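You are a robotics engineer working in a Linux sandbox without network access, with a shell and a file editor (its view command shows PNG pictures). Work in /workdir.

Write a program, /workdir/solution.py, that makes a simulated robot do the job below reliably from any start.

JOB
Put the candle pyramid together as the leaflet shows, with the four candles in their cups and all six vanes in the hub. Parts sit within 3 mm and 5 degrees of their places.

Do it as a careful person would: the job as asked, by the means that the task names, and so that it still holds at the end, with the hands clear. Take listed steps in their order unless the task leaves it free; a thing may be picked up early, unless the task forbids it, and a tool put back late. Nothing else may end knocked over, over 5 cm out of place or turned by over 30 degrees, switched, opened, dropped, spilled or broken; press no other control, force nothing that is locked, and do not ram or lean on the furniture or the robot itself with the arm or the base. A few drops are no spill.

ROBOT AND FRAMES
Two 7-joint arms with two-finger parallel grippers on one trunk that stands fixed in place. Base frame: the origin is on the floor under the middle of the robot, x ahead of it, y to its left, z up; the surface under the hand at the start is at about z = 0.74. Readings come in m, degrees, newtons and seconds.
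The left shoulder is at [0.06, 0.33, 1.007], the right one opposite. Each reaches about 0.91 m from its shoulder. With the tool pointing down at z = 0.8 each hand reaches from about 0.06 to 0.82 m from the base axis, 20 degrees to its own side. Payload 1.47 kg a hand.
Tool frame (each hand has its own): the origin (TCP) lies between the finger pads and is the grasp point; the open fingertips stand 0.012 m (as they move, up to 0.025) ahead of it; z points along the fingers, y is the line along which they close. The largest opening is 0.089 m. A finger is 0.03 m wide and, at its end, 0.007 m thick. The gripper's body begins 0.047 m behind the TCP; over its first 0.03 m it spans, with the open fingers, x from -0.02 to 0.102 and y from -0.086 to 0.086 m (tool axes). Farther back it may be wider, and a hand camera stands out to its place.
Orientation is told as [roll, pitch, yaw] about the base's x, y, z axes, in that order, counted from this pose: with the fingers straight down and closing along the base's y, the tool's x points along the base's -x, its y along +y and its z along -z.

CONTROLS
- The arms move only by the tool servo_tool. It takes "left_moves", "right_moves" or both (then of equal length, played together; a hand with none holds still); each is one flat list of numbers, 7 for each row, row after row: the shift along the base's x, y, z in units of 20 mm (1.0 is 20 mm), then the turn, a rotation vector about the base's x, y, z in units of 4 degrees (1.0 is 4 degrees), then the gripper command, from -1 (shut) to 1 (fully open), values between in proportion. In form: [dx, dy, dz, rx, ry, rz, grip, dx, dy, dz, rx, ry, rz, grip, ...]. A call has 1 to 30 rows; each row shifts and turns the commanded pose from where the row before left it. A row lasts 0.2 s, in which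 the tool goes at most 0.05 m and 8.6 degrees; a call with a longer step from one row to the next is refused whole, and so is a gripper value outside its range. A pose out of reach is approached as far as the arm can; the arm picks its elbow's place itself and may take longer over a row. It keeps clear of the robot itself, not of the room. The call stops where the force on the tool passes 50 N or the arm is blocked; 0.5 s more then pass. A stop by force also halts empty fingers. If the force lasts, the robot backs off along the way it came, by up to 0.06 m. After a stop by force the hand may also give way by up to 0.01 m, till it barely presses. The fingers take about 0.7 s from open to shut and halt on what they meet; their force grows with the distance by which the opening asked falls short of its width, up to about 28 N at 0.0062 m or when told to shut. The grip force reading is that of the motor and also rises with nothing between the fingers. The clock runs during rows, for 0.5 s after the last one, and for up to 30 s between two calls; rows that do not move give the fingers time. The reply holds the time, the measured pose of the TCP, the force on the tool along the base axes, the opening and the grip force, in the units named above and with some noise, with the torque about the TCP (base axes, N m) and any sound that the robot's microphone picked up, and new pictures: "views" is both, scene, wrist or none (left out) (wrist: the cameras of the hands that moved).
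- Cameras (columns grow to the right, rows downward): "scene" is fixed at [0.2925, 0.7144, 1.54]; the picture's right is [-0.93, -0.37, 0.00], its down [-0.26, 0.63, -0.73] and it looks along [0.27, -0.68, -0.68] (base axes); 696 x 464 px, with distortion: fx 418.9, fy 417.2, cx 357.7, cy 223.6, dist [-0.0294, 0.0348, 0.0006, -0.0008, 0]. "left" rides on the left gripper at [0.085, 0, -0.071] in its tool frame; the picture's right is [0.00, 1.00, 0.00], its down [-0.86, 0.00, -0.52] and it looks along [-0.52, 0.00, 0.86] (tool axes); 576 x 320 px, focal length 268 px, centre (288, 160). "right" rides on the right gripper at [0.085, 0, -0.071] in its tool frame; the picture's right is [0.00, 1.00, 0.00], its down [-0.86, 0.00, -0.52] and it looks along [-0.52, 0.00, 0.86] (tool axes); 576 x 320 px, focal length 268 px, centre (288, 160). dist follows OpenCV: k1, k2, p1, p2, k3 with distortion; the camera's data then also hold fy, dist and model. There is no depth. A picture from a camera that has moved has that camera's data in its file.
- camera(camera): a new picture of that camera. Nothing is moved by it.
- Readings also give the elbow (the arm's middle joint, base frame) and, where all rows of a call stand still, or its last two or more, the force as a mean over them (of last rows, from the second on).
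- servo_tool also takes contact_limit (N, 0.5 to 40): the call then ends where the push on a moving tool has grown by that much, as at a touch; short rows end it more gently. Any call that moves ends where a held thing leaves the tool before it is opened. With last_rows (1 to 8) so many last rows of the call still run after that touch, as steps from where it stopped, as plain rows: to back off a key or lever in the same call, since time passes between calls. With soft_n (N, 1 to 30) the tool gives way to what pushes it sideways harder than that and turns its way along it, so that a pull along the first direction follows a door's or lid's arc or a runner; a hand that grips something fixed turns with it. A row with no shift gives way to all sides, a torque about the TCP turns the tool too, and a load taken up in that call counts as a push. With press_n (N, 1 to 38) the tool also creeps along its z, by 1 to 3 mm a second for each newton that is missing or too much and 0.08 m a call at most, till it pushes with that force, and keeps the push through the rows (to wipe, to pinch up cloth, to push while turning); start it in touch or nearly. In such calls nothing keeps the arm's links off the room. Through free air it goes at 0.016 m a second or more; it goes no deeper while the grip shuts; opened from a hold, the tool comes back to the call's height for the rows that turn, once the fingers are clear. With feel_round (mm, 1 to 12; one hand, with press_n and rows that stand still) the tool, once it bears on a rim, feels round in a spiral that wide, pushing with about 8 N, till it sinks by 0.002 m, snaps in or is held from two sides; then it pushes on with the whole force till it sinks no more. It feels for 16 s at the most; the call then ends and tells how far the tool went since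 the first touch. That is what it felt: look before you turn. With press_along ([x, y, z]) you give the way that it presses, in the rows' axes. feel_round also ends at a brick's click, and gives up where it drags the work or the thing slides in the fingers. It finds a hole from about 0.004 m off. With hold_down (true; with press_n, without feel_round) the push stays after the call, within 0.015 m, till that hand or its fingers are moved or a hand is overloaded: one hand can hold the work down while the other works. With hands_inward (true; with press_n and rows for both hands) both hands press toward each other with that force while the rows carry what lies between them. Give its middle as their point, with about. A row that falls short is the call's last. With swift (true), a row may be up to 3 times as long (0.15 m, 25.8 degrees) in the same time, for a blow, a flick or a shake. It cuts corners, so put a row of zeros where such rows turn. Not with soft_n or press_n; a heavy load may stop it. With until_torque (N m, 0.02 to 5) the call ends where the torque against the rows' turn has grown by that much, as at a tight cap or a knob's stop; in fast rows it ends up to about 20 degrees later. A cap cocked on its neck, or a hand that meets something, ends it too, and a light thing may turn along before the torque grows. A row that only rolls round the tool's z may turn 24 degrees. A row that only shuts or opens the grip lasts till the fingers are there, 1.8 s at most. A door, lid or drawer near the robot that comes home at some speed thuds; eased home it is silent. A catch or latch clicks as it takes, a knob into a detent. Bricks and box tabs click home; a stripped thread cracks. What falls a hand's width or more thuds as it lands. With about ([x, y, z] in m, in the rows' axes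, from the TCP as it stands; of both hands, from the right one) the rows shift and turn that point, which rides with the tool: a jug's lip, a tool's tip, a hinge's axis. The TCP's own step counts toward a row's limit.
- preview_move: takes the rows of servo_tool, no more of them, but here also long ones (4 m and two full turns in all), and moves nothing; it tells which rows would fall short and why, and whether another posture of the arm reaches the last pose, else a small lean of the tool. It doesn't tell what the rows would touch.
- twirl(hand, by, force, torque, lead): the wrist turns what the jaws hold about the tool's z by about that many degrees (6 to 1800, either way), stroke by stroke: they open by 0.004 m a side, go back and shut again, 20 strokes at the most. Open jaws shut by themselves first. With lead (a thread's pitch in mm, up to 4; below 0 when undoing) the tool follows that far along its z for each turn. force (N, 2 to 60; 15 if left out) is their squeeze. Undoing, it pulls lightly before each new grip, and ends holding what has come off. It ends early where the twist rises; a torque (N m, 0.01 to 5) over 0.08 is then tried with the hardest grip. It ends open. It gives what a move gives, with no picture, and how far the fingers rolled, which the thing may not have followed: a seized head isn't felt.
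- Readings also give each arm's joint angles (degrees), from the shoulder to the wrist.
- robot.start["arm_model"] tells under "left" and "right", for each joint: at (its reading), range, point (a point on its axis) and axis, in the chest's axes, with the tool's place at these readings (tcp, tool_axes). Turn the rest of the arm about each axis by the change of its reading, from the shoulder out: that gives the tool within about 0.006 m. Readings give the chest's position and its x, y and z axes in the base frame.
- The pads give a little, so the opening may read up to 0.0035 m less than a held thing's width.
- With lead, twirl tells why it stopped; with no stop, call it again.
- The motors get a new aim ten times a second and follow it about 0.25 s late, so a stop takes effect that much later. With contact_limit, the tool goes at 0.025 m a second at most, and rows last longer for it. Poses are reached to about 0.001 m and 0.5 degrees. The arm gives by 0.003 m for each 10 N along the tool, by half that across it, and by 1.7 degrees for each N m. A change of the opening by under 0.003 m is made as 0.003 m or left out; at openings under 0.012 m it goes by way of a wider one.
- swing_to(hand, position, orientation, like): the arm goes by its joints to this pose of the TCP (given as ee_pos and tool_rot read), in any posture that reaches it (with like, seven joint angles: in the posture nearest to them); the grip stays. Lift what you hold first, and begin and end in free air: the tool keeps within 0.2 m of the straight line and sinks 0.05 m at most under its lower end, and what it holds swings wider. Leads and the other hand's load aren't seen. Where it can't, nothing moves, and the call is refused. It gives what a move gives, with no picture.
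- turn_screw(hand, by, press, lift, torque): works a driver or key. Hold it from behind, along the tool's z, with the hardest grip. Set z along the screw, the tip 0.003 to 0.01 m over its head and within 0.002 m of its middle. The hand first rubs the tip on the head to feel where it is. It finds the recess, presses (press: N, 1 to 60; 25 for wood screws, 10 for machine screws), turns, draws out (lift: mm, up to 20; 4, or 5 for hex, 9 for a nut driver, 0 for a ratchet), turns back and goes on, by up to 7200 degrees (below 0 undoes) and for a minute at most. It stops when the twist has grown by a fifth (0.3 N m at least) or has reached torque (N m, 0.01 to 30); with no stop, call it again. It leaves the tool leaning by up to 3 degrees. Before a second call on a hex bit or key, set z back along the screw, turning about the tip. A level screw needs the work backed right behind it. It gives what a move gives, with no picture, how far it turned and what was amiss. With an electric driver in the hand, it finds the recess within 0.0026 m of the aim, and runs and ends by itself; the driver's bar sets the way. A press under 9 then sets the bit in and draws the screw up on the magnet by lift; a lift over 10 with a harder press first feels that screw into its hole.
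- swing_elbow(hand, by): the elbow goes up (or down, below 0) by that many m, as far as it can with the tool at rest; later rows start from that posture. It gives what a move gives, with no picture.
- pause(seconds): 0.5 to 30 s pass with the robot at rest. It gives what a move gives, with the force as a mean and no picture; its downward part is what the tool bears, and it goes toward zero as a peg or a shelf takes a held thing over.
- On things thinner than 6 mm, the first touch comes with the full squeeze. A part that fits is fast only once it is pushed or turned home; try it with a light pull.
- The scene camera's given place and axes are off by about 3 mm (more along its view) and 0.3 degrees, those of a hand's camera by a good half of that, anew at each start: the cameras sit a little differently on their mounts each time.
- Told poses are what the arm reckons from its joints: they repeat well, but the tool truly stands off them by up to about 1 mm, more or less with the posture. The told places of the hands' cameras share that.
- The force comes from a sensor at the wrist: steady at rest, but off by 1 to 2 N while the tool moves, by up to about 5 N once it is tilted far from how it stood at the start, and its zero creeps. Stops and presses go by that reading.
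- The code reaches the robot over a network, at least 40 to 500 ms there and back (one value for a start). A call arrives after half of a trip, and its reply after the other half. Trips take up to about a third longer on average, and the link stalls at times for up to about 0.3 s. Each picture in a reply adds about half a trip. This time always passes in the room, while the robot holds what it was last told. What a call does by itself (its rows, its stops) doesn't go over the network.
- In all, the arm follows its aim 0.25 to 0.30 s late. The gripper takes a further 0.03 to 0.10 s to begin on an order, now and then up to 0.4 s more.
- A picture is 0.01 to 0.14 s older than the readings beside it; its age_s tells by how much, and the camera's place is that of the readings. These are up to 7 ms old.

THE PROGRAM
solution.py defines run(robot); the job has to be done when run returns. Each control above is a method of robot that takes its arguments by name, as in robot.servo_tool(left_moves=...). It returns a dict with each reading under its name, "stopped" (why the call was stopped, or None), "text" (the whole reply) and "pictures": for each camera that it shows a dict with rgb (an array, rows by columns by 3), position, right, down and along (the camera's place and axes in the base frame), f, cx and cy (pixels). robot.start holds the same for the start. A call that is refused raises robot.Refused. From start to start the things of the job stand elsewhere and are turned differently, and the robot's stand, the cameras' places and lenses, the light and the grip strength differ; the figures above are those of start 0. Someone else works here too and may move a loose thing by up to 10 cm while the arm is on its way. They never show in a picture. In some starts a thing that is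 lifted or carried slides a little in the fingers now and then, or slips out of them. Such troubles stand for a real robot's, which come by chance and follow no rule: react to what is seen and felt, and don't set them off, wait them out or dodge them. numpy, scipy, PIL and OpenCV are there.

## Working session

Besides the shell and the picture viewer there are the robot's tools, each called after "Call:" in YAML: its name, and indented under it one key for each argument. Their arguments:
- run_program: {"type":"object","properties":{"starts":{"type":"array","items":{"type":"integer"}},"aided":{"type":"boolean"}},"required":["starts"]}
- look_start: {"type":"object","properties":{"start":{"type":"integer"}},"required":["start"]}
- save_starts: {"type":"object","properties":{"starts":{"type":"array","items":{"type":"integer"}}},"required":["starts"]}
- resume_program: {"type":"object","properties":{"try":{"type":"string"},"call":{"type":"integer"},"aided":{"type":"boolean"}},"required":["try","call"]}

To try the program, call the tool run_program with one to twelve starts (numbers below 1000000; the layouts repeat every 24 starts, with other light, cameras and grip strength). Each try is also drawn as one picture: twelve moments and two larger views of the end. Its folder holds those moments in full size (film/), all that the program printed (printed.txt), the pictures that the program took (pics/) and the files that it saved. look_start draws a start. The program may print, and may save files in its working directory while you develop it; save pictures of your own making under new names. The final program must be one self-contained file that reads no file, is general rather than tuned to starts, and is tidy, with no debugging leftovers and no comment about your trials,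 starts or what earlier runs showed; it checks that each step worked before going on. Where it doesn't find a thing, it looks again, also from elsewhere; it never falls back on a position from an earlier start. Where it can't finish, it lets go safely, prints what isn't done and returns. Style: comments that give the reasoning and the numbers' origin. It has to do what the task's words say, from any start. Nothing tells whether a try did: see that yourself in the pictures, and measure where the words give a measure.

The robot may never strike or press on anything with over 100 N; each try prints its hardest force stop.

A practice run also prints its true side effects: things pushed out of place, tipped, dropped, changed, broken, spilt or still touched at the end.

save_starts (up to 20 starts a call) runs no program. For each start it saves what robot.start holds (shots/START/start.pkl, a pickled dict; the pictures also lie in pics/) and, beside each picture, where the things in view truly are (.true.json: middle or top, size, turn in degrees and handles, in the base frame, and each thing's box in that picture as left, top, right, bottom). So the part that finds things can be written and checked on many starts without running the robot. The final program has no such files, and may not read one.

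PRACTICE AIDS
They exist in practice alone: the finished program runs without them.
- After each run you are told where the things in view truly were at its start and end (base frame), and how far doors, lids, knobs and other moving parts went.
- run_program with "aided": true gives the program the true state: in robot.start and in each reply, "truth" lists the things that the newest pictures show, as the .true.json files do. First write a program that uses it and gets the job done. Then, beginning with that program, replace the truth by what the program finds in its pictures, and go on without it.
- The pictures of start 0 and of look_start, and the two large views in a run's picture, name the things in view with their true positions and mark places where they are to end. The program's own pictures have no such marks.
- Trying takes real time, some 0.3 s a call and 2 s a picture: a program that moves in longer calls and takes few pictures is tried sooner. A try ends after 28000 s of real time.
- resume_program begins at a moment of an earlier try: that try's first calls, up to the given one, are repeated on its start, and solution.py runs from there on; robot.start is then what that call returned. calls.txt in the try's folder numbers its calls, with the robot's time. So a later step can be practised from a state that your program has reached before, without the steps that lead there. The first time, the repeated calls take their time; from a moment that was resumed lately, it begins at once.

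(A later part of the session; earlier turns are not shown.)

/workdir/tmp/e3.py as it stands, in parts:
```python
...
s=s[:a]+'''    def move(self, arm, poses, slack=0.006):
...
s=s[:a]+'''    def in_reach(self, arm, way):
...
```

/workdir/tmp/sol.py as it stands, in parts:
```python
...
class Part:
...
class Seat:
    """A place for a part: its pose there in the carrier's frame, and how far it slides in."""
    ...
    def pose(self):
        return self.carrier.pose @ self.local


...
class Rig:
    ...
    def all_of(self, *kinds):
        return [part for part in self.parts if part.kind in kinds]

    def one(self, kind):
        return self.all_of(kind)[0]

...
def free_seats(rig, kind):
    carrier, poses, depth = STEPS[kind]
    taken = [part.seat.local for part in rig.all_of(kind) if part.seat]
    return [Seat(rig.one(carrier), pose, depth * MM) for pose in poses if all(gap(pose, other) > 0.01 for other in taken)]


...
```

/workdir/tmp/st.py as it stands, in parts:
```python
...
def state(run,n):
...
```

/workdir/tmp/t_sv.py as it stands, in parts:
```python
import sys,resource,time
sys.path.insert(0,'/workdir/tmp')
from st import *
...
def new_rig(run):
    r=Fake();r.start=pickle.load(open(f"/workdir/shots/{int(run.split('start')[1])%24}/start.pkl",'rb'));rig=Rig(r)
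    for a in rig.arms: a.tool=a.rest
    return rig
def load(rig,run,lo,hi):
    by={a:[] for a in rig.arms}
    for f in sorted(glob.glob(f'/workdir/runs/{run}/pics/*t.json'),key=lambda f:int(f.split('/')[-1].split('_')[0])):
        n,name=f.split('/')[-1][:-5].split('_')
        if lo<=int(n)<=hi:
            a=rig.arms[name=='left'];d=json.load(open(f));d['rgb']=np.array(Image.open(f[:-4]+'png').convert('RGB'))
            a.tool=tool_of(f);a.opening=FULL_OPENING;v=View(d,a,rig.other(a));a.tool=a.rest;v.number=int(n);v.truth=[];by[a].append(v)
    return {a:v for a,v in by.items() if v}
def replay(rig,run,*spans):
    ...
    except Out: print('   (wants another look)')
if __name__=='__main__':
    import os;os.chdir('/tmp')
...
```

```bash
cd /workdir && cat src/c_vision.py; sed -n 1,212p src/b_parts.py
```

```text
# ---------------------------------------------------------------------------
# Pictures, and fitting a shape's edges to them.
# ---------------------------------------------------------------------------

COLOURS = ["unseen", "other", "mat", "fir", "red", "white", "dark", "light"]  # brass counts as light wood


class View:
    """A hand camera's picture, with where the camera, its own fingers and the other hand stood."""

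    def __init__(self, picture, arm, other):
        axes = np.column_stack([picture["right"], picture["down"], picture["along"]])
        self.told = frame(picture["position"], Rotation.from_matrix(axes).as_matrix())
        self.pose = self.told @ arm.mount
        self.arm, self.tool, self.opening = arm, arm.tool, arm.opening
        self.hands = arm.outline[:1] + other.outline
        self.focal = picture["f"]
        self.centre = np.array([picture["cx"], picture["cy"]]) - 0.5  # as an array index
        self.rgb = np.asarray(picture["rgb"])
        self.size = np.array(self.rgb.shape[1::-1])

    @property
    def eye(self):
        return self.pose[:3, 3]

    @property
    def projection(self):
        """The 3 x 4 matrix that takes points of the room to pixels."""
        return np.c_[self.focal * np.eye(3, 2), [*self.centre, 1]] @ inverse(self.pose)[:3]

    def project(self, points):
        local = (points - self.eye) @ self.pose[:3, :3]
        return self.centre + self.focal * local[..., :2] / np.maximum(local[..., 2:], 1e-3)

    def covers(self, pixels, border=2):
        return np.all((pixels >= border) & (pixels <= self.size - 1 - border), axis=-1)

    def onto(self, pixels, height):
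        """Where the sight lines of these pixels meet the level plane at this height."""
        flat = (np.asarray(pixels, float) - self.centre) / self.focal
        sight = np.concatenate([flat, np.ones_like(flat[..., :1])], axis=-1) @ self.pose[:3, :3].T
        return self.eye + sight * (height - self.eye[2]) / np.minimum(sight[..., 2:], -1e-3)

    def sees(self, points, blockers, fingers=True):
        """Which points lie in the picture with no (shape, pose) and no hand in front of them."""
        seen = self.covers(self.project(points))
        for shape, pose in self.hands[0 if fingers else 1:] + list(blockers):
            back = inverse(pose)
            seen[seen] = ~shape.hides(carry(back, points[seen]), carry(back, self.eye))
        return seen

    def edges_of(self, shape, pose, blockers, fingers=True):
        """The shape's visible edge points and directions, in its own frame."""
        eye = carry(inverse(pose), self.eye)
        points, tangents = shape.contour(eye)
        ends = points + (points - eye) * bool(shape.plain)  # on an outline, the sight line goes on past the body
        seen = ~shape.hides(ends, eye)
        seen[seen] = self.sees(carry(pose, points[seen]), blockers, fingers)
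        return points[seen], tangents[seen]

    def silhouette(self, shape, pose, border):
        """The pixels that a shape covers, and a border round them."""
        mask = np.zeros(self.rgb.shape[:2], np.uint8)
        for solid in shape.solids:
            corners = carry(pose, solid.corners)
            corners = corners[(corners - self.eye) @ self.pose[:3, 2] > 0.01]
            if len(corners) > 2:
                cv2.fillConvexPoly(mask, cv2.convexHull(self.project(corners).round().astype(np.int32)), 1)
        return cv2.dilate(mask, cv2.getStructuringElement(cv2.MORPH_ELLIPSE, (2 * border + 1,) * 2)) > 0

    def colours(self):
        """Each pixel's index in COLOURS. Taken as log ratios to the mat's green, the colours
        hardly change with light and camera; the limits lie midway between the measured ones."""
        logs = np.log(cv2.GaussianBlur(np.float32(self.rgb), (0, 0), 0.7) + 6)
        tones = np.stack([logs[..., 0] - logs[..., 1], logs[..., 2] - logs[..., 1], logs[..., 1]])
        greenish = (tones[0] < -0.12) & (tones[0] > -0.5) & (tones[1] < 0.12) & (tones[2] > 3.8)
        mat = np.median(tones[:, greenish], axis=1) if greenish.mean() > 0.02 else np.array([-0.21, -0.16, 4.76])
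        red, blue, bright = tones - mat[:, None, None]
        tests = {"fir": red < -0.2, "mat": (red < 0.12) & (bright > -1), "red": (red > 0.75) & (blue > -0.5),
                 "dark": (red > 0.3) & (blue - 0.25 * bright > -0.13), "other": bright < -1,
                 "white": (red < 0.31) & (blue > -0.03), "light": red > 0.15}
        return np.select(list(tests.values()), [COLOURS.index(name) for name in tests], 1).astype(np.uint8)

    def labels(self):
        """The colours, with what the hands cover marked as unseen."""
        return self.colours * ~np.any([self.silhouette(shape, pose, 4) for shape, pose in self.hands], axis=0)

    def steps_across(self, pixels, normals, reach, colour=None):
        """Colour steps along each normal: their offsets in pixels and how likely each is an edge.
        With a colour, only the steps near the border of that colour count."""
        def sampled(image, aside=0):
            at = ((pixels + aside * normals[:, ::-1] * (1, -1))[:, None] + offsets[:, None] * normals[:, None]).astype(np.float32)
            return cv2.remap(np.float32(image), at[..., 0], at[..., 1], cv2.INTER_CUBIC, borderMode=cv2.BORDER_REPLICATE)

        offsets = np.arange(-reach - 2, reach + 2.1, 0.5)
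        profile = sum(sampled(self.rgb, aside) for aside in (-1, 0, 1)) / 3  # averaging along the edge calms the grain
        slope = np.linalg.norm(ndimage.gaussian_filter1d(profile, 1.2, axis=1, order=1, mode="nearest"), axis=2) * 2
        if colour:
            inside = sampled(self.colours == COLOURS.index(colour))
            border = np.abs(ndimage.gaussian_filter1d(inside, 2.5, axis=1, order=1, mode="nearest")) * 2
            # That border also counts as a step of 30 grey levels, for where both sides are dark.
            slope = np.hypot(slope * np.minimum(10 * border, 1), 30 * border)
        before, here, after = slope[:, :-2], slope[:, 1:-1], slope[:, 2:]
        peak = (here > before) & (here >= after)
        places = offsets[1:-1] + 0.25 * (before - after) / np.minimum(before - 2 * here + after, -1e-9) * peak
        # Grain stays under about 6 grey levels a pixel. Sharpening puts weaker
        # echoes up to 2.5 pixels beside a true edge.
        strongest = ndimage.maximum_filter1d(slope, 11, axis=1)[:, 1:-1]
        return places, peak * here ** 2 / (here ** 2 + 6.0 ** 2) * here / (strongest + 1e-9)


@dataclass
class Sighting:
    """A shape in a picture; `place` gives its pose for a vector of unknowns."""
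    view: View
    shape: Shape
    place: Callable
    blockers: Sequence = ()
    fingers: bool = True  # whether the camera's own fingers can hide it


@dataclass
class Fit:
    unknowns: np.ndarray
    shown: np.ndarray  # for each visible model edge point, how clearly its picture shows it (0 to 1)
    owners: np.ndarray  # and the sighting that it belongs to
    doubt: np.ndarray  # covariance of the unknowns
    pose: np.ndarray = None

    @property
    def support(self):
        return self.shown.sum() / max(len(self.shown), 1)


def fit_edges(sightings, sigma, reach=5, start=None):
    """Find the unknowns, each about 0 +- sigma, that lay the shapes' edges on the pictures' edges.

    `reach` is how many pixels away an edge is looked for. Each model point is
    drawn to the nearby colour steps, within a width that shrinks.
    """
    size = len(sigma)
    fit = Fit(np.zeros(size) if start is None else start, np.zeros(0), np.zeros(0, int), np.diag(sigma ** 2))
    for first, last in [(reach / 2, 2.0)] * (reach > 8) + [(min(reach, 8) / 2, 1.0), (1.2, 0.6), (0.7, 0.45)]:
        rows, places, weights, owners = [], [], [], []
        for index, item in enumerate(sightings):
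            view, pose = item.view, item.place(fit.unknowns)
            points, tangents = view.edges_of(item.shape, pose, item.blockers, item.fingers)
            if len(points):
                pixels = view.project(carry(pose, points))
                normals = unit(view.project(carry(pose, points + tangents * 1e-4)) - pixels)[:, ::-1] * (1, -1)
                moved = [view.project(carry(item.place(fit.unknowns + step), points)) for step in np.diag(sigma) * 1e-3]
                rows.append(np.einsum("knd,nd->nk", np.array(moved) - pixels, normals) * 1e3)
                offsets, strengths = view.steps_across(pixels, normals, np.ceil(2 * first), item.shape.plain)
                places.append(offsets)
                weights.append(strengths)
                owners += [index] * len(points)
        if not rows:
            break
        rows, places, weights, step = np.vstack(rows), np.vstack(places), np.vstack(weights), np.zeros(size)
        for width in np.geomspace(max(first, last), last, 10):
            pull = weights * np.exp(-0.5 * ((places - (rows @ step)[:, None]) / width) ** 2)
            total = pull.sum(axis=1)
            target = (pull * places).sum(axis=1) / (total + 1e-9)
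            # Neighbouring points share their errors, so each counts as a one-pixel measure.
            weighted = rows.T * total / (total + 0.15) / max(width, 1.0) ** 2
            doubt = np.linalg.inv(weighted @ rows + np.eye(size))
            step = doubt @ (weighted @ target - fit.unknowns / sigma)
        close = np.abs(places - (rows @ step)[:, None]) < 0.8
        fit = Fit(fit.unknowns + step * sigma, (weights * close).max(axis=1), np.array(owners),
                  doubt * np.outer(sigma, sigma))
    return fit


def fit_pose(shape, prior, views, sigma, about, blockers, reach):
    """Fit one shape, which is within `sigma` of `prior` as a motion of the frame `about`."""
    within = inverse(about) @ prior

    def place(step):
        return about @ nudge(step) @ within

    fit = fit_edges([Sighting(view, shape, place, blockers) for view in views], sigma, reach)
    fit.pose = place(fit.unknowns)
    return fit


def fit_mount(views, base=None):
    """Where one hand's camera truly sits: from its own fingers and, for the
    turn, from the base lying level on the table. Corrects the views."""
    def seen_as(view, pose, unknowns):
        return view.pose @ inverse(view.pose @ nudge(unknowns[:6])) @ pose

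    outline = finger_outline(views[0].opening)
    sightings = [Sighting(view, outline, lambda u, view=view: seen_as(view, view.tool @ nudge(u[6:12]), u), fingers=False)
                 for view in views]
    # The mount is off by up to 5 mm and half a degree; the fingers repeat to 0.3 mm.
    sigma = np.r_[spread(2.5, 0.3), spread(0.3, 0.1)]
    if base:
        sightings += [Sighting(view, base.shape, lambda u, view=view: seen_as(view, base.pose @ nudge(u[12:]), u))
                      for view in views]
        sigma = np.r_[sigma, spread((3, 3, 0.1), (0.02, 0.02, 2))]
    fit = fit_edges(sightings, sigma, reach=8 if base else 18)
    for view in views:
        view.pose = view.pose @ nudge(fit.unknowns[:6])
    return inverse(views[0].told) @ views[0].pose, fit


# ---------------------------------------------------------------------------
# The kit. All measures (mm) were taken from close-up pictures of the parts.
# Each part's frame has z up along its axis and its origin at its foot.
# ---------------------------------------------------------------------------

SOCKETS = [(-78, 0), (78, 0)]
CUPS = [(-51.1, -65.35), (-51.1, 65.35), (51.1, -65.35), (51.1, 65.35)]
BASE_TOP, SOCKET_TOP, CUP_TOP, BEARING_TOP = 24, 41.3, 38, 47
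SHAFT_LENGTH, DISC_BOTTOM, DISC_TOP, COLLAR_TOP = 217, 26, 32, 54
PILLAR_LENGTH, PILLAR_TENON = 159, 16
HUB_TOP, HUB_BORE, SLOT_RADIUS = 21.7, 38, 31.2
VANE_TENON = 15
BLADE = shift(z=12 * MM) @ turn("x", 28.3)  # the blade's plane in the vane's frame
HOLDER_TOP, LEAFLET_DEPTH = 20, 192
SLOT = np.array([(-6.1, -4.1, 0), (6.1, -4.1, 0), (6.1, 4.1, 0), (-6.1, 4.1, 0)])  # for a vane's tenon
RACK_SLOTS = np.array([(-6, y, HOLDER_TOP) for y in range(-130, 131, 52)])


def base_shape():
    shape = Shape("dark").turned([(105, 0), (105, 17), (101, BASE_TOP)], edges=False)
    shape.ring(101, BASE_TOP).ring(105, 17)
    for at in SOCKETS:
        shape.turned([(12.75, BASE_TOP), (12.75, SOCKET_TOP)], at)
        shape.ring(12.75, SOCKET_TOP, at).ring(5.2, SOCKET_TOP, at).ring(12.75, BASE_TOP, at)
    shape.paint("light").turned([(7.8, BASE_TOP), (7.8, BEARING_TOP)]).ring(7.8, BEARING_TOP).ring(4.5, BEARING_TOP)
    for at in CUPS:
        shape.turned([(9.3, BASE_TOP), (9.3, CUP_TOP)], at)
        shape.ring(9.3, CUP_TOP, at).ring(8.2, CUP_TOP, at).ring(15.65, 24.8, at)
    return shape


def turntable_shape():
    shape = Shape("white").turned([(52, DISC_BOTTOM), (52, DISC_TOP)]).ring(52, DISC_BOTTOM).ring(52, DISC_TOP)
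    shape.paint(None).turned([(1.5, 0), (3, 2), (3, DISC_BOTTOM)])
    shape.turned([(9, DISC_TOP), (9, COLLAR_TOP)]).ring(9, DISC_TOP).ring(9, COLLAR_TOP)
    shape.turned([(3, COLLAR_TOP), (3, SHAFT_LENGTH - 2), (1.5, SHAFT_LENGTH)])
    return shape.ring(1.5, SHAFT_LENGTH)


def tree_shape():
    shape = Shape("fir", 1.5).ring(3.7, 75)
    for profile in ([(24, 0), (24, 9.5), (16.5, 19.8)], [(20, 19.8), (20, 29), (13.5, 38.7)],
                    [(16, 38.7), (16, 47), (11, 56.6)], [(12, 56.6), (12, 65.5), (6.3, 75)]):
        shape.turned(profile).ring(*profile[0])
    return shape


def pillar_shape():
    shape = Shape("light", 1.5).turned([(7, 41), (7.8, 62), (7.8, 97), (7, 118)])
    for end in (lambda z: z, lambda z: PILLAR_LENGTH - z):
        for profile in ([(2.8, 0), (4.9, 4), (4.9, PILLAR_TENON)], [(9, PILLAR_TENON), (9, 31), (7, 34)],
                        [(7, 34), (9, 37.5), (7, 41)]):
            shape.turned(sorted(((r, end(z)) for r, z in profile), key=lambda point: point[1]))
        shape.ring(2.8, end(0)).ring(9, end(PILLAR_TENON)).ring(4.9, end(PILLAR_TENON)).ring(9, end(37.5))
    return shape


def bar_shape():
    shape = Shape("dark").box((-94, 94), (-11.8, 11.8), (0, 14))
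    for z in (0, 14):
        shape.ring(3.3, z).ring(5.3, z, SOCKETS[0]).ring(5.3, z, SOCKETS[1])
    return shape


def candle_shape():
    shape = Shape("red", 1.2, plain=True).turned([(5, 0), (7, 2), (7, 63), (2, 70)]).ring(5, 0).ring(7, 2).ring(7, 63)
    return shape.paint(None).turned([(0.6, 70), (0.6, 75)], edges=False)


def hub_shape():
    shape = Shape("red", 1.5).turned([(46, 0), (46, HUB_TOP)]).ring(46, 0).ring(46, HUB_TOP)
    shape.paint("light").turned([(8, HUB_TOP), (9.8, 33), (9.8, 42), (5.2, 50)]).ring(8, HUB_TOP).ring(5.2, 50)
    for angle in range(0, 360, 60):
        shape.line(carry(turn("z", angle), SLOT + (SLOT_RADIUS, 0, HUB_TOP)), closed=True)
    return shape


def vane_shape():
    """The origin is where the tenon leaves the block; x runs out along the blade."""
    half = [(20.2, 9.2), (94.2, 23.3), (100, 19.7), (104, 4.3)]
    outline = half + [(x, -y) for x, y in reversed(half)]
    faces = [carry(BLADE, np.array([(x, y, z) for x, y in outline]) * MM) / MM for z in (-1, 1)]
    shape = Shape("light", 1.5).solid(np.vstack(faces)).line(faces[0], closed=True).line(faces[1], closed=True)
    shape.box((-7.9, 8.9), (-6, 6), (0, 18)).box((8.9, 30.3), (-2.6, 2.6), (10, 16))
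    shape.box((-6, 6), (-4, 4), (2 - VANE_TENON, 0))
    return shape.paint(None).box((-4.5, 4.5), (-2.5, 2.5), (-VANE_TENON, 2 - VANE_TENON), edges=False)


def holder_shape(length, width, height=HOLDER_TOP):
    """One of the wooden blocks that the parts come in."""
    return Shape("light", 3).box((-length / 2, length / 2), (-width / 2, width / 2), (0, height))


def rack_shape():
    shape = holder_shape(48, 320).box((24, 40), (-160, 160), (0, 10))
    for at in RACK_SLOTS:
        shape.line(SLOT + at, closed=True)
    return shape


def leaflet_shape():
    """An A3 sheet that leans back on its stand; the origin is the middle of its lower edge."""
    face = carry(turn("y", 29), [(0, -212, 0), (0, 212, 0), (0, 212, 308), (0, -212, 308)])
    return Shape().solid(np.vstack([face, face[:2] + (LEAFLET_DEPTH, 0, 0)]))


SHAPES = {"base": base_shape(), "turntable": turntable_shape(), "tree": tree_shape(),
          "pillar": pillar_shape(), "bar": bar_shape(), "candle": candle_shape(), "hub": hub_shape(),
          "vane": vane_shape(), "leaflet": leaflet_shape(), "rack": rack_shape(),
          "rest": holder_shape(110, 110, 28), "pillar block": holder_shape(100, 70),
          "candle block": holder_shape(86, 86),
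          # The space that the finished pyramid will take up.
          "pyramid": Shape().box((-94, 94), (-75, 75), (0, 182), False).turned([(138, 220), (138, 275)], edges=False)}


@dataclass(eq=False)
class Part:
    kind: str
    pose: np.ndarray
    seat: "Seat" = None  # where in the pyramid it has been put

    @property
    def shape(self):
        return SHAPES[self.kind]

    @property
    def middle(self):
        return carry(self.pose, self.shape.middle)


def over_mat(part):
    """The height of a part's lowest point."""
    return carry(part.pose, part.shape.corners)[:, 2].min() - TABLE


@dataclass(eq=False)
class Seat:
    """A place for a part: its pose there in the carrier's frame, and how far it slides in."""
    carrier: Part
    local: np.ndarray
    depth: float

    @property
    def pose(self):
        return self.carrier.pose @ self.local


# ---------------------------------------------------------------------------
# The gripper, as measured in pictures from the other hand (tool axes, mm).
# ---------------------------------------------------------------------------

FULL_OPENING = 0.0888
HAND_BODY = Shape().box((-27, 27), (-52, 52), (-130, -47), False).box((62, 112), (-24, 24), (-106, -58), False)
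HAND_BODY.turned([(42, -290), (42, -130)], edges=False)
CAMERA = shift(0.085, 0, -0.071) @ turn("y", -31) @ turn("z", 90)  # from the task


def fingertip(opening):
    """How far the tips stand ahead of the TCP: the fingers swing on links 60 mm long."""
    return 0.025 - 0.06 + np.sqrt(0.06 ** 2 - ((opening - 0.014) / 2) ** 2)


@functools.lru_cache(maxsize=None)
def finger_shadow(opening):
    """What the fingers and their links hide from the hand's own camera."""
    shape, half, tip = Shape(), opening / MM / 2 + 0.3, fingertip(opening) / MM
    for side in (-1, 1):
        shape.box((-16, 16.5), (side * half, side * (half + 8)), (tip - 47, tip + 1), False)
        shape.box((-9, 9), (side * half, side * (half + 14.5)), (tip - 47, tip - 10), False)
        shape.box((-18, 19), (side * (half + 3), side * (half + 45)), (tip - 90, tip - 33), False)
    return shape


def finger_outline(opening):
    """The edges of the wide-open fingers that stand against the background."""
    shape, half, tip = Shape(pitch=1.0), opening / MM / 2, fingertip(opening) / MM
    for side in (-1, 1):
        shape.line([(15, side * (half + 7.57), tip - z) for z in (3, 13)])
        shape.line([(14, side * (half + y), tip - 0.4) for y in (3, 6.5)])
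        shape.line([(x, side * (half + 0.42), tip - 0.7) for x in (-11, 11)])
        shape.line([(-15.4, side * (half + 0.42), tip - z) for z in (4, 26)])
    return shape


@functools.lru_cache(maxsize=None)
def hand_spheres(opening):
    """Spheres that fill the hand: rows of x, y, z, radius and the room to be kept round them."""
    half, tip = opening / MM / 2, fingertip(opening) / MM
    rows = []

    def add(xs, ys, zs, radius, room):
        rows.extend((x, y, z, radius, room) for x, y, z in itertools.product(xs, ys, zs))

    def both(y):
        return -y, y

    add((-11.5, -4, 4, 11.5), both(half + 3.5), [tip - z for z in (3.5, 11, 20, 31, 42)], 3.5, 1)
    add((-4, 4), both(half + 9), (tip - 17, tip - 27), 4.5, 1)
    add((-7, 7), both(half + 12), [tip - 42], 10, 3)
    add([0], both(half + 27), [tip - 58], 11, 4)
    add([0], both(half + 38), [tip - 73], 11, 4)
    add((-11, 11), (-38, -13, 13, 38), [-59], 12, 4)
    add([0], (-24, 0, 24), (-76, -100), 27, 4)
    add([0], (-15, 15), [-128], 35, 5)
    add([0], [0], (-160, -195, -230), 40, 8)
    add([-45], (-8, 8), (-93, -111), 15, 6)  # the box on its back
    add([88], [0], [-82], 24, 6)  # the camera and its strut
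    add([62], [0], [-105], 10, 6)
    add([45], [0], [-118], 10, 6)
    return np.array(rows) * MM
```

```bash
cd /workdir && cat tmp/st.py; cat > tmp/cases.py <<'EOF'
import sys,os
sys.path.insert(0,'/workdir/tmp')
from t_sv import *
os.chdir('/tmp')
def quiet(): sol.dbg=lambda *a:None
def loud(): sol.dbg=lambda *a: None if a[0].strip().startswith(('fit',)) or 'sup' in a[0] else print(*a)
def pack(rig): return dict(parts=[(p.kind,p.pose,p.seat and (rig.parts.index(p.seat.carrier),p.seat.local,p.seat.depth)) for p in rig.parts],mat=rig.mat,mounts=[a.mount for a in rig.arms])
def unpack(run,S):
    rig=new_rig(run);rig.mat=S['mat'];rig.parts=[Part(k,p) for k,p,_ in S['parts']];rig.room_made=True
    for part,(_,_,seat) in zip(rig.parts,S['parts']):
        if seat: part.seat=Seat(rig.parts[seat[0]],*seat[1:])
    for a,m in zip(rig.arms,S['mounts']): a.mount=m
    return rig
if __name__=='__main__':
    run='032_start2021';rig=new_rig(run);quiet();replay(rig,run,(15,56))
    for kind,i in (('turntable',0),('tree',0),('pillar',None)):
        seats=free_seats(rig,kind);s=seats[0] if i==0 else min(seats,key=lambda s:s.pose[1,3])
        p=rig.one(kind);p.seat=s;p.pose=s.pose
    rig.parts.remove([p for p in rig.all_of('pillar') if not p.seat][0])
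    pickle.dump(pack(rig),open('/workdir/tmp/c2021.pkl','wb'))
    loud();replay(rig,run,(222,260))
EOF
python3 tmp/cases.py 2>&1 | tail -50
```

```text
import sys,pickle,json,glob
sys.path.insert(0,'/workdir/tmp')
from sol import *
class Fake: pass
def state(run,n):
    s=int(run.split('start')[1])%24
    r=Fake();r.start=pickle.load(open(f'/workdir/shots/{s}/start.pkl','rb'))
    S=pickle.load(open(f'/workdir/runs/{run}/state{n}.pkl','rb'))
    rig=Rig(r);rig.mat=S['mat'];rig.parts=[Part(k,p) for k,p,_ in S['parts']]
    for part,(_,_,seat) in zip(rig.parts,S['parts']):
        if seat: part.seat=Seat(rig.parts[seat[0]],*seat[1:])
    for i,a in enumerate(rig.arms):
        a.mount=S['mounts'][i];a.opening=(S['grips'][i]+1)/2*FULL_OPENING;a.tool=S['tools'][i] if 'tools' in S else a.rest
    return rig
def tool_of(js):
    d=json.load(open(js));cam=frame(d['position'],Rotation.from_matrix(np.column_stack([d['right'],d['down'],d['along']])).as_matrix())
    C=CAMERA.copy();C[:3,:3]=Rotation.from_matrix(C[:3,:3]).as_matrix()
    return cam@inverse(C)
      seat vane 0.17 0.64 [2.6, -1.2, 0.2, -1.1, -1.9, -2.2]
      seat vane 0.15 0.65 [2.7, -2.3, -0.3, -0.5, 0.1, 0.9]
      seat vane 0.15 0.71 [-2.5, 1.8, 0.0, 2.8, -0.9, 2.0]
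      seat pillar 0.17 0.73 [-0.1, -5.4, -0.1, -1.6, -0.8, 0.0]
      seat pillar 0.14 0.69 [1.0, -4.8, 0.2, -1.7, -1.3, 0.0]
      try pillar 0 0.19 0.15 0.26 [0.639 0.108 0.82 ] 10 0
      try pillar 1 0.16 0.21 0.19 [0.445 0.319 0.749] -111 90
   found pillar 0.41 [0.643 0.109 0.819]
      try pillar 0 0.28 0.26 0.52 [0.644 0.11  0.825] 65 12
      try pillar 0 0.24 0.27 0.52 [0.646 0.114 0.818] -76 12
      try pillar 0 0.24 0.28 0.69 [0.64  0.106 0.847] 101 12
      try pillar 0 0.24 0.28 0.70 [0.642 0.106 0.851] -2 12
      try pillar 0 0.24 0.28 0.70 [0.642 0.112 0.847] -118 12
      try pillar 0 0.23 0.27 0.51 [0.652 0.113 0.823] 117 11
      try pillar 0 0.22 0.28 0.70 [0.634 0.106 0.858] 167 12
      try pillar 0 0.22 0.25 0.44 [0.629 0.101 0.88 ] 174 13
      try pillar 0 0.22 0.23 0.41 [0.634 0.102 0.882] 112 12
      try pillar 0 0.21 0.24 0.40 [0.635 0.103 0.885] 5 15
      try pillar 0 0.21 0.29 0.45 [0.647 0.111 0.818] 111 11
      try pillar 0 0.20 0.28 0.70 [0.64  0.114 0.866] -7 12
   fallen pillar 0.98 (array([0.64 , 0.108, 0.851]), 12)
   (wants another look)
```

```bash
cd /workdir && for f in runs/0[12]*_start*/log.txt runs/030*/log.txt; do grep -n "slipped out" $f | while IFS=: read n rest; do echo "$f: $rest"; tac <(head -$n $f) | awk '/weight/{print "   calls since lift:",c; exit} /rows/{c++; r=r" "$3} END{print "   ",r}'; done; done 2>/dev/null | paste - - - | cut -c1-200; du -sh runs; df -h /workdir | tail -1
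```

```text
runs/017_start11/log.txt: TROUBLE the tree has slipped out of the left hand	     9 3 12 6 5 30 1 15 7 7 10 7 7 9 3 15 7 7 10 7 7 9 3 2 30 1 15 30 18 11 3 2 23 7 18 13 9 3 12 5 16 15 7 7 10 7 7 9 3 15 
   calls since lift: 1	     25	runs/022_start39/log.txt: TROUBLE the vane has slipped out of the left hand
   calls since lift: 1	     30	runs/027_start11/log.txt: TROUBLE the hub has slipped out of the left hand
   calls since lift: 1	     24	runs/027_start19/log.txt: TROUBLE the vane has slipped out of the left hand
   calls since lift: 1	     23	runs/027_start22/log.txt: TROUBLE the vane has slipped out of the left hand
   calls since lift: 1	     16	
3.1G	runs
/dev/vda        252G  4.6G   77G   6% /
```

```bash
cd /workdir && grep -n "TROUBLE\|CHECKPOINT" runs/031_start54/log.txt | tail -14 | cut -c1-150; ls runs/031_start54/pics | grep png | sort -n | awk -F_ '$1>1470 && $1<1590' | tr '\n' ' '; echo; grep -n "TROUBLE\|CHECKPOINT" runs/031_start48/log.txt | grep -B3 -A12 "0.705, 0.074" | cut -c1-150; ls runs/031_start48/pics | head -8; ls runs/031_start48/*.pkl | wc -l
```

```text
1366:CHECKPOINT 24 seated 14 t 1794.8 cpu 155 rss 224
1584:CHECKPOINT 25 seated 15 t 2021.1 cpu 180 rss 225
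1585:TROUBLE can't find the vane
1586:CHECKPOINT 26 seated 15 t 2021.1 cpu 180 rss 225
1732:TROUBLE can't find the vane
1733:CHECKPOINT 27 seated 15 t 2161.2 cpu 196 rss 225
1872:TROUBLE can't find the vane
1873:CHECKPOINT 28 seated 15 t 2290.1 cpu 213 rss 225
2015:TROUBLE can't find the vane
2016:CHECKPOINT 29 seated 15 t 2420.8 cpu 229 rss 225
2155:TROUBLE can't find the vane
2156:CHECKPOINT 30 seated 15 t 2549.8 cpu 245 rss 225
2296:TROUBLE can't find the vane
2297:CHECKPOINT 31 seated 15 t 2678.5 cpu 262 rss 225
1473_right.png 1477_right.png 1480_right.png 1483_right.png 1486_right.png 1489_right.png 1495_left.png 1498_left.png 1501_left.png 1504_left.png 1507_left.png 1510_left.png 1516_right.png 1519_right.png 1522_right.png 1525_right.png 1528_right.png 1531_right.png 1537_left.png 1540_left.png 1543_left.png 1546_left.png 1549_left.png 1552_left.png 
839:TROUBLE the vane isn't where it was seen
840:CHECKPOINT 16 seated 10 t 900.8 cpu 96 rss 182
903:TROUBLE DROP vane [0.655 0.011 0.952] h 194
904:TROUBLE LIES [([0.705, 0.074, 0.76], 50)]
906:TROUBLE the vane has slipped out of the left hand
907:CHECKPOINT 17 seated 10 t 974.9 cpu 101 rss 182
1105:CHECKPOINT 18 seated 11 t 1120.9 cpu 119 rss 225
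1162:CHECKPOINT 19 seated 12 t 1187.7 cpu 123 rss 225
1225:CHECKPOINT 20 seated 13 t 1261.8 cpu 127 rss 225
1237:TROUBLE DROP vane [0.62  0.428 0.851] h 95
1238:TROUBLE LIES [([0.682, 0.457, 0.753], 80), ([0.705, 0.074, 0.76], 49)]
1240:TROUBLE the vane has slipped out of the left hand
1241:CHECKPOINT 21 seated 13 t 1291.4 cpu 128 rss 225
1443:CHECKPOINT 22 seated 14 t 1445.3 cpu 150 rss 235
1516:CHECKPOINT 23 seated 15 t 1535.5 cpu 156 rss 235
1606:CHECKPOINT 24 seated 16 t 1636.8 cpu 171 rss 235
000_left.json
000_left.png
000_right.json
000_right.png
000_scene.json
000_scene.png
015_right.json
015_right.png
24
```

```bash
cd /workdir && cat > tmp/t_f.py <<'EOF'
from cases import *
run='031_start54';rig=state(run,26);loud();replay(rig,run,(1473,1510))
EOF
python3 tmp/t_f.py | grep -v seat | tail -22; P=runs/031_start54/pics; python3 - <<'EOF'
import sys,json,glob,numpy as np,cv2
ims=[]
for f in sorted(glob.glob('/workdir/runs/031_start54/pics/1[45]*t.json')):
    n=int(f.split('/')[-1].split('_')[0])
    if not 1473<=n<=1552: continue
    d=json.load(open(f));p=np.array([0.775,0.2,0.765])-d['position'];z=p@d['along']
    u,v=288+d['f']*p@d['right']/z,160+d['f']*p@d['down']/z
    if 0<u<576 and 0<v<320:
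        im=cv2.copyMakeBorder(cv2.imread(f[:-4]+'png'),60,60,60,60,0)[int(v):int(v)+120,int(u):int(u)+120]
        ims.append(cv2.putText(cv2.resize(im,None,fx=2.5,fy=2.5,interpolation=cv2.INTER_CUBIC),str(n),(5,20),0,0.6,(255,255,255)))
ims=(ims+[ims[0]*0]*8)[:8]
cv2.imwrite('/workdir/tmp/v.png',np.vstack([np.hstack(ims[:4]),np.hstack(ims[4:])]))
EOF
```

```text
      try vane 3 0.39 0.35 0.33 [0.789 0.203 0.748] -176 39
      try vane 1 0.39 0.33 0.23 [0.795 0.221 0.752] 159 83
      try vane 0 0.39 0.46 0.26 [0.781 0.197 0.758] 179 31
      try vane 2 0.39 0.36 0.33 [0.798 0.198 0.754] -158 85
      try vane 1 0.37 0.29 0.33 [0.784 0.211 0.752] -133 41
      try vane 3 0.36 0.37 0.34 [0.783 0.182 0.748] 34 53
      try vane 1 0.36 0.30 0.29 [0.784 0.185 0.752] 45 75
   found vane 0.82 [0.8   0.214 0.758]
      try vane 0 0.47 0.45 0.33 [0.789 0.209 0.761] 179 49
      try vane 4 0.47 0.56 0.20 [0.808 0.221 0.755] 27 114
      try vane 4 0.47 0.51 0.24 [0.801 0.217 0.742] -117 120
      try vane 1 0.47 0.49 0.16 [0.794 0.207 0.764] -2 95
      try vane 4 0.47 0.51 0.24 [0.805 0.209 0.743] -117 120
      try vane 3 0.45 0.41 0.25 [0.788 0.205 0.734] -124 51
      try vane 0 0.44 0.49 0.21 [0.811 0.203 0.735] -110 64
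      try vane 3 0.43 0.50 0.33 [0.796 0.206 0.755] 27 82
      try vane 0 0.43 0.46 0.32 [0.793 0.206 0.744] -164 47
      try vane 0 0.42 0.54 0.32 [0.78  0.2   0.769] -131 39
      try vane 0 0.42 0.40 0.30 [0.791 0.203 0.724] -175 44
      try vane 4 0.42 0.51 0.27 [0.791 0.209 0.751] -121 120
   fallen vane 0.86 (array([0.784, 0.207, 0.761]), 39)
   (wants another look)
```

View /workdir/tmp/v.png

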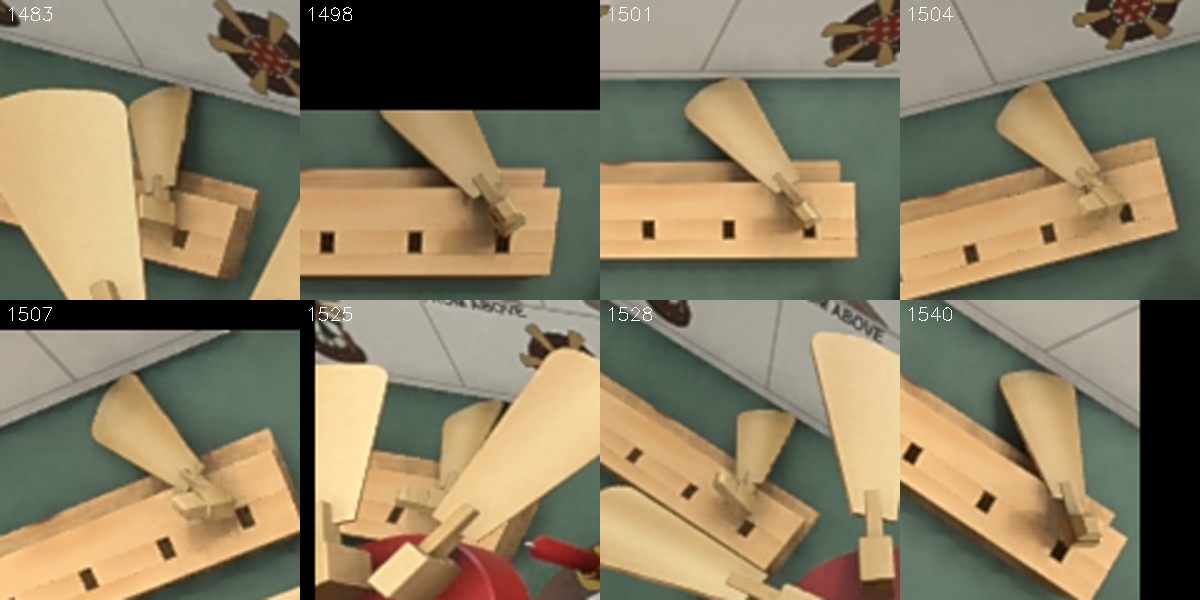

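```bash
cd /workdir && sed -n 1,248p src/a_geometry.py
```

```text
"""Put the candle pyramid together in the leaflet's order: onto the base go the turntable,
the tree, two pillars, the bar, four candles, the hub and six vanes.

Each part is known by its shape and colours. The hand cameras survey the mat, and the shapes are
fitted to the pictures. For each step a hand, a grip and a free way are planned; a part that lies
badly is handed over, or first laid down somewhere handier. The holes leave under a millimetre of
play, so the other hand watches from the side while a part is lined up, felt into its seat and let
go. After any setback the mat is surveyed anew, and the work goes on from what is there.
"""
import contextlib
import functools
import itertools
from dataclasses import dataclass, replace
from typing import Callable, Sequence

import cv2
import numpy as np
from scipy import ndimage
from scipy.spatial import ConvexHull, KDTree
from scipy.spatial.distance import cdist
from scipy.spatial.transform import Rotation, Slerp

MM = 0.001
UP = np.array([0.0, 0.0, 1.0])
TABLE = 0.74  # height of the work mat, from the task


# ---------------------------------------------------------------------------
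# Poses are 4 x 4 matrices in metres; angles are in degrees unless said otherwise.
# ---------------------------------------------------------------------------

def frame(position=(0, 0, 0), axes=None):
    pose = np.eye(4)
    pose[:3, 3] = position
    if axes is not None:
        pose[:3, :3] = axes
    return pose


def shift(x=0.0, y=0.0, z=0.0):
    return frame((x, y, z))


def turn(axis, degrees):
    i, j = {"x": (1, 2), "y": (2, 0), "z": (0, 1)}[axis]
    pose = np.eye(4)
    pose[i, i] = pose[j, j] = np.cos(np.radians(degrees))
    pose[j, i] = np.sin(np.radians(degrees))
    pose[i, j] = -pose[j, i]
    return pose


def inverse(pose):
    return np.linalg.inv(pose)  # a mere transpose would let rounding errors grow with each correction


def carry(pose, points):
    """Points given in the frame `pose`, expressed in its parent frame."""
    return np.asarray(points) @ pose[:3, :3].T + pose[:3, 3]


def nudge(step):
    """The small motion for a six-vector: a shift and a rotation vector in radians."""
    return frame(step[:3], cv2.Rodrigues(np.array(step[3:], float))[0])


def as_step(pose):
    return np.r_[pose[:3, 3], Rotation.from_matrix(pose[:3, :3]).as_rotvec()]


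def unit(vectors):
    return vectors / np.maximum(np.linalg.norm(vectors, axis=-1, keepdims=True), 1e-12)


def angle_between(a, b):
    return np.degrees(np.arccos(np.clip(np.sum(unit(a) * unit(b), axis=-1), -1, 1)))


def heading(pose):
    return np.degrees(np.arctan2(pose[1, 0], pose[0, 0]))


def tilt(pose):
    return angle_between(pose[:3, 2], UP)


def gap(a, b):
    return np.linalg.norm(a[:3, 3] - b[:3, 3])


def aligning(a, b):
    """The shortest turn that takes direction a to direction b."""
    axis = unit(np.cross(a, b))
    return frame(axes=Rotation.from_rotvec(axis * np.radians(angle_between(a, b))).as_matrix())


def spread(shifts, turns):
    """Standard deviations of a pose in its own axes, from millimetres and degrees."""
    return np.r_[np.broadcast_to(shifts, 3) * MM, np.radians(np.broadcast_to(turns, 3))] + 1e-7


# ---------------------------------------------------------------------------
# Shapes: convex solids for sight lines and clearances, edges for fitting to pictures.
# ---------------------------------------------------------------------------

BEVELS = unit(np.array([d for d in itertools.product((-1, 0, 1), repeat=3) if any(d)], float))


class Solid:
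    """A convex body. The largest height over its planes is close to the distance from it."""

    def __init__(self, corners, colour):
        self.colour = colour
        hull = ConvexHull(corners)
        self.corners = corners[hull.vertices]
        self.facets, self.facet_normals = corners[hull.simplices], hull.equations[:, :3]
        # Bevel planes keep that height near the true distance beside edges and corners.
        normals = np.vstack([hull.equations[:, :3], BEVELS])
        self.normals = normals[np.unique(normals.round(3) + 0.0, axis=0, return_index=True)[1]]
        self.offsets = (self.corners @ self.normals.T).max(axis=0)
        self.low, self.high = corners.min(axis=0), corners.max(axis=0)

    def distance(self, points):
        return (points @ self.normals.T - self.offsets).max(axis=1)

    def blocks(self, points, eye):
        """Which sight lines from the points to the eye pass through the body."""
        inside_by = 0.12 * MM  # an edge on the surface must not be hidden by its own body
        start = points @ self.normals.T - self.offsets + inside_by
        slope = (eye @ self.normals.T - self.offsets + inside_by) - start
        crossing = -start / np.where(np.abs(slope) < 1e-12, 1e-12, slope)
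        enters = np.where(slope < -1e-12, crossing, 0.0).max(axis=1)
        leaves = np.where(slope < -1e-12, 1.0, crossing).min(axis=1)
        return enters < leaves


class Shape:
    """A rigid thing, built up from measures in millimetres."""

    def __init__(self, colour=None, pitch=2.0, plain=False):
        self.colour = colour  # of the solids that are added next
        self.pitch = pitch  # spacing of the sample points along the edges
        self.plain = colour if plain else None  # a plain thing shows no edges but where its colour ends
        self.solids = []
        self.points, self.tangents = np.zeros((0, 3)), np.zeros((0, 3))
        self.walls = np.zeros((0, 5))  # samples of turned surfaces: x, y, z, radius, slope

    def paint(self, colour):
        self.colour = colour
        return self

    def solid(self, corners):
        self.solids.append(Solid(np.array(corners, float) * MM, self.colour))
        return self

    def line(self, corners, closed=False):
        corners = np.array(corners, float)
        for a, b in zip(corners, np.roll(corners, -1, axis=0)[:None if closed else -1]):
            count = max(1, round(np.linalg.norm(b - a) / self.pitch - 0.26))
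            along = (np.arange(count)[:, None] + 1) / (count + 1)
            self.points = np.vstack([self.points, (a + along * (b - a)) * MM])
            self.tangents = np.vstack([self.tangents, np.tile(unit(b - a), (count, 1))])
        return self

    def ring(self, radius, z, at=(0, 0)):
        count = int(np.clip(2 * np.pi * radius / self.pitch, 16, 90))
        c, s = (wave(np.arange(count) * 2 * np.pi / count) for wave in (np.cos, np.sin))
        points = np.c_[at[0] + radius * c, at[1] + radius * s, np.full(count, z)]
        self.points = np.vstack([self.points, points * MM])
        self.tangents = np.vstack([self.tangents, np.c_[-s, c, np.zeros(count)]])
        return self

    def box(self, xs, ys, zs, edges=True):
        self.solid(list(itertools.product(xs, ys, zs)))
        if edges:
            plan = [(xs[0], ys[0]), (xs[1], ys[0]), (xs[1], ys[1]), (xs[0], ys[1])]
            for z in zs:
                self.line([(x, y, z) for x, y in plan], closed=True)
            for x, y in plan:
                self.line([(x, y, z) for z in zs])
        return self

    def turned(self, profile, at=(0, 0), edges=True):
        """A convex body of revolution; the profile lists (radius, z) from the bottom up."""
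        angles = np.radians(np.arange(0, 360, 15 if max(profile)[0] > 20 else 30))
        self.solid([(at[0] + r * np.cos(a), at[1] + r * np.sin(a), z)
                    for r, z in profile for a in angles])
        for (r0, z0), (r1, z1) in zip(profile, profile[1:] if edges else []):
            count = max(1, round((z1 - z0) / self.pitch - 0.26))
            along = (np.arange(count) + 1) / (count + 1)
            wall = np.c_[np.tile(at, (count, 1)), z0 + along * (z1 - z0), r0 + along * (r1 - r0)]
            self.walls = np.vstack([self.walls, np.c_[wall * MM, np.full(count, (r1 - r0) / (z1 - z0))]])
        return self

    def corners(self):
        return np.vstack([solid.corners for solid in self.solids])

    def middle(self):
        return (self.corners.min(axis=0) + self.corners.max(axis=0)) / 2

    def surface(self):
        """Points strewn over the solids' faces, and the outward normal at each."""
        facets = np.vstack([solid.facets for solid in self.solids])
        areas = np.linalg.norm(np.cross(facets[:, 1] - facets[:, 0], facets[:, 2] - facets[:, 0]), axis=1)
        random = np.random.default_rng(0)
        chosen = random.choice(len(facets), 3000, p=areas ** 0.7 / np.sum(areas ** 0.7))
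        points = np.einsum("nk,nkd->nd", random.dirichlet([1, 1, 1], len(chosen)), facets[chosen])
        return points, np.vstack([solid.facet_normals for solid in self.solids])[chosen]

    def contour(self, eye):
        """Edge points and their directions, with the outlines of turned surfaces as seen from the eye."""
        x, y, z, radius, slope = self.walls.T
        cosine = (radius + slope * (eye[2] - z)) / np.maximum(np.hypot(eye[0] - x, eye[1] - y), 1e-9)
        has_outline = np.abs(cosine) < 1
        points, tangents = [self.points], [self.tangents]
        for side in (-1, 1):
            angle = np.arctan2(eye[1] - y, eye[0] - x) + side * np.arccos(np.clip(cosine, -1, 1))
            c, s = np.cos(angle), np.sin(angle)
            points.append(np.c_[x + radius * c, y + radius * s, z][has_outline])
            tangents.append(unit(np.c_[slope * c, slope * s, np.ones(len(c))])[has_outline])
        return np.vstack(points), np.vstack(tangents)

    def hides(self, points, eye):
        hidden = np.zeros(len(points), bool)
        sight = unit(points - eye)
        for solid in self.solids:
            middle = (solid.low + solid.high) / 2 - eye
            off_line = middle @ middle - (sight @ middle) ** 2
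            near = ~hidden & (off_line < np.sum((solid.high - solid.low) ** 2) / 4)
            if near.any():
                hidden[near] = solid.blocks(points[near], eye)
        return hidden

    def distance(self, points, within):
        """Distance of each point from the shape, exact only up to `within` (one value per point)."""
        result = np.full(len(points), np.inf)
        corners = self.corners
        beyond = np.maximum(corners.min(axis=0) - points, points - corners.max(axis=0)).max(axis=1)
        close = np.flatnonzero(beyond < within)
        points, within = points[close], within[close]
        for solid in self.solids if len(close) else []:
            near = np.maximum(solid.low - points, points - solid.high).max(axis=1) < within
            if near.any():
                result[close[near]] = np.minimum(result[close[near]], solid.distance(points[near]))
        return result
```

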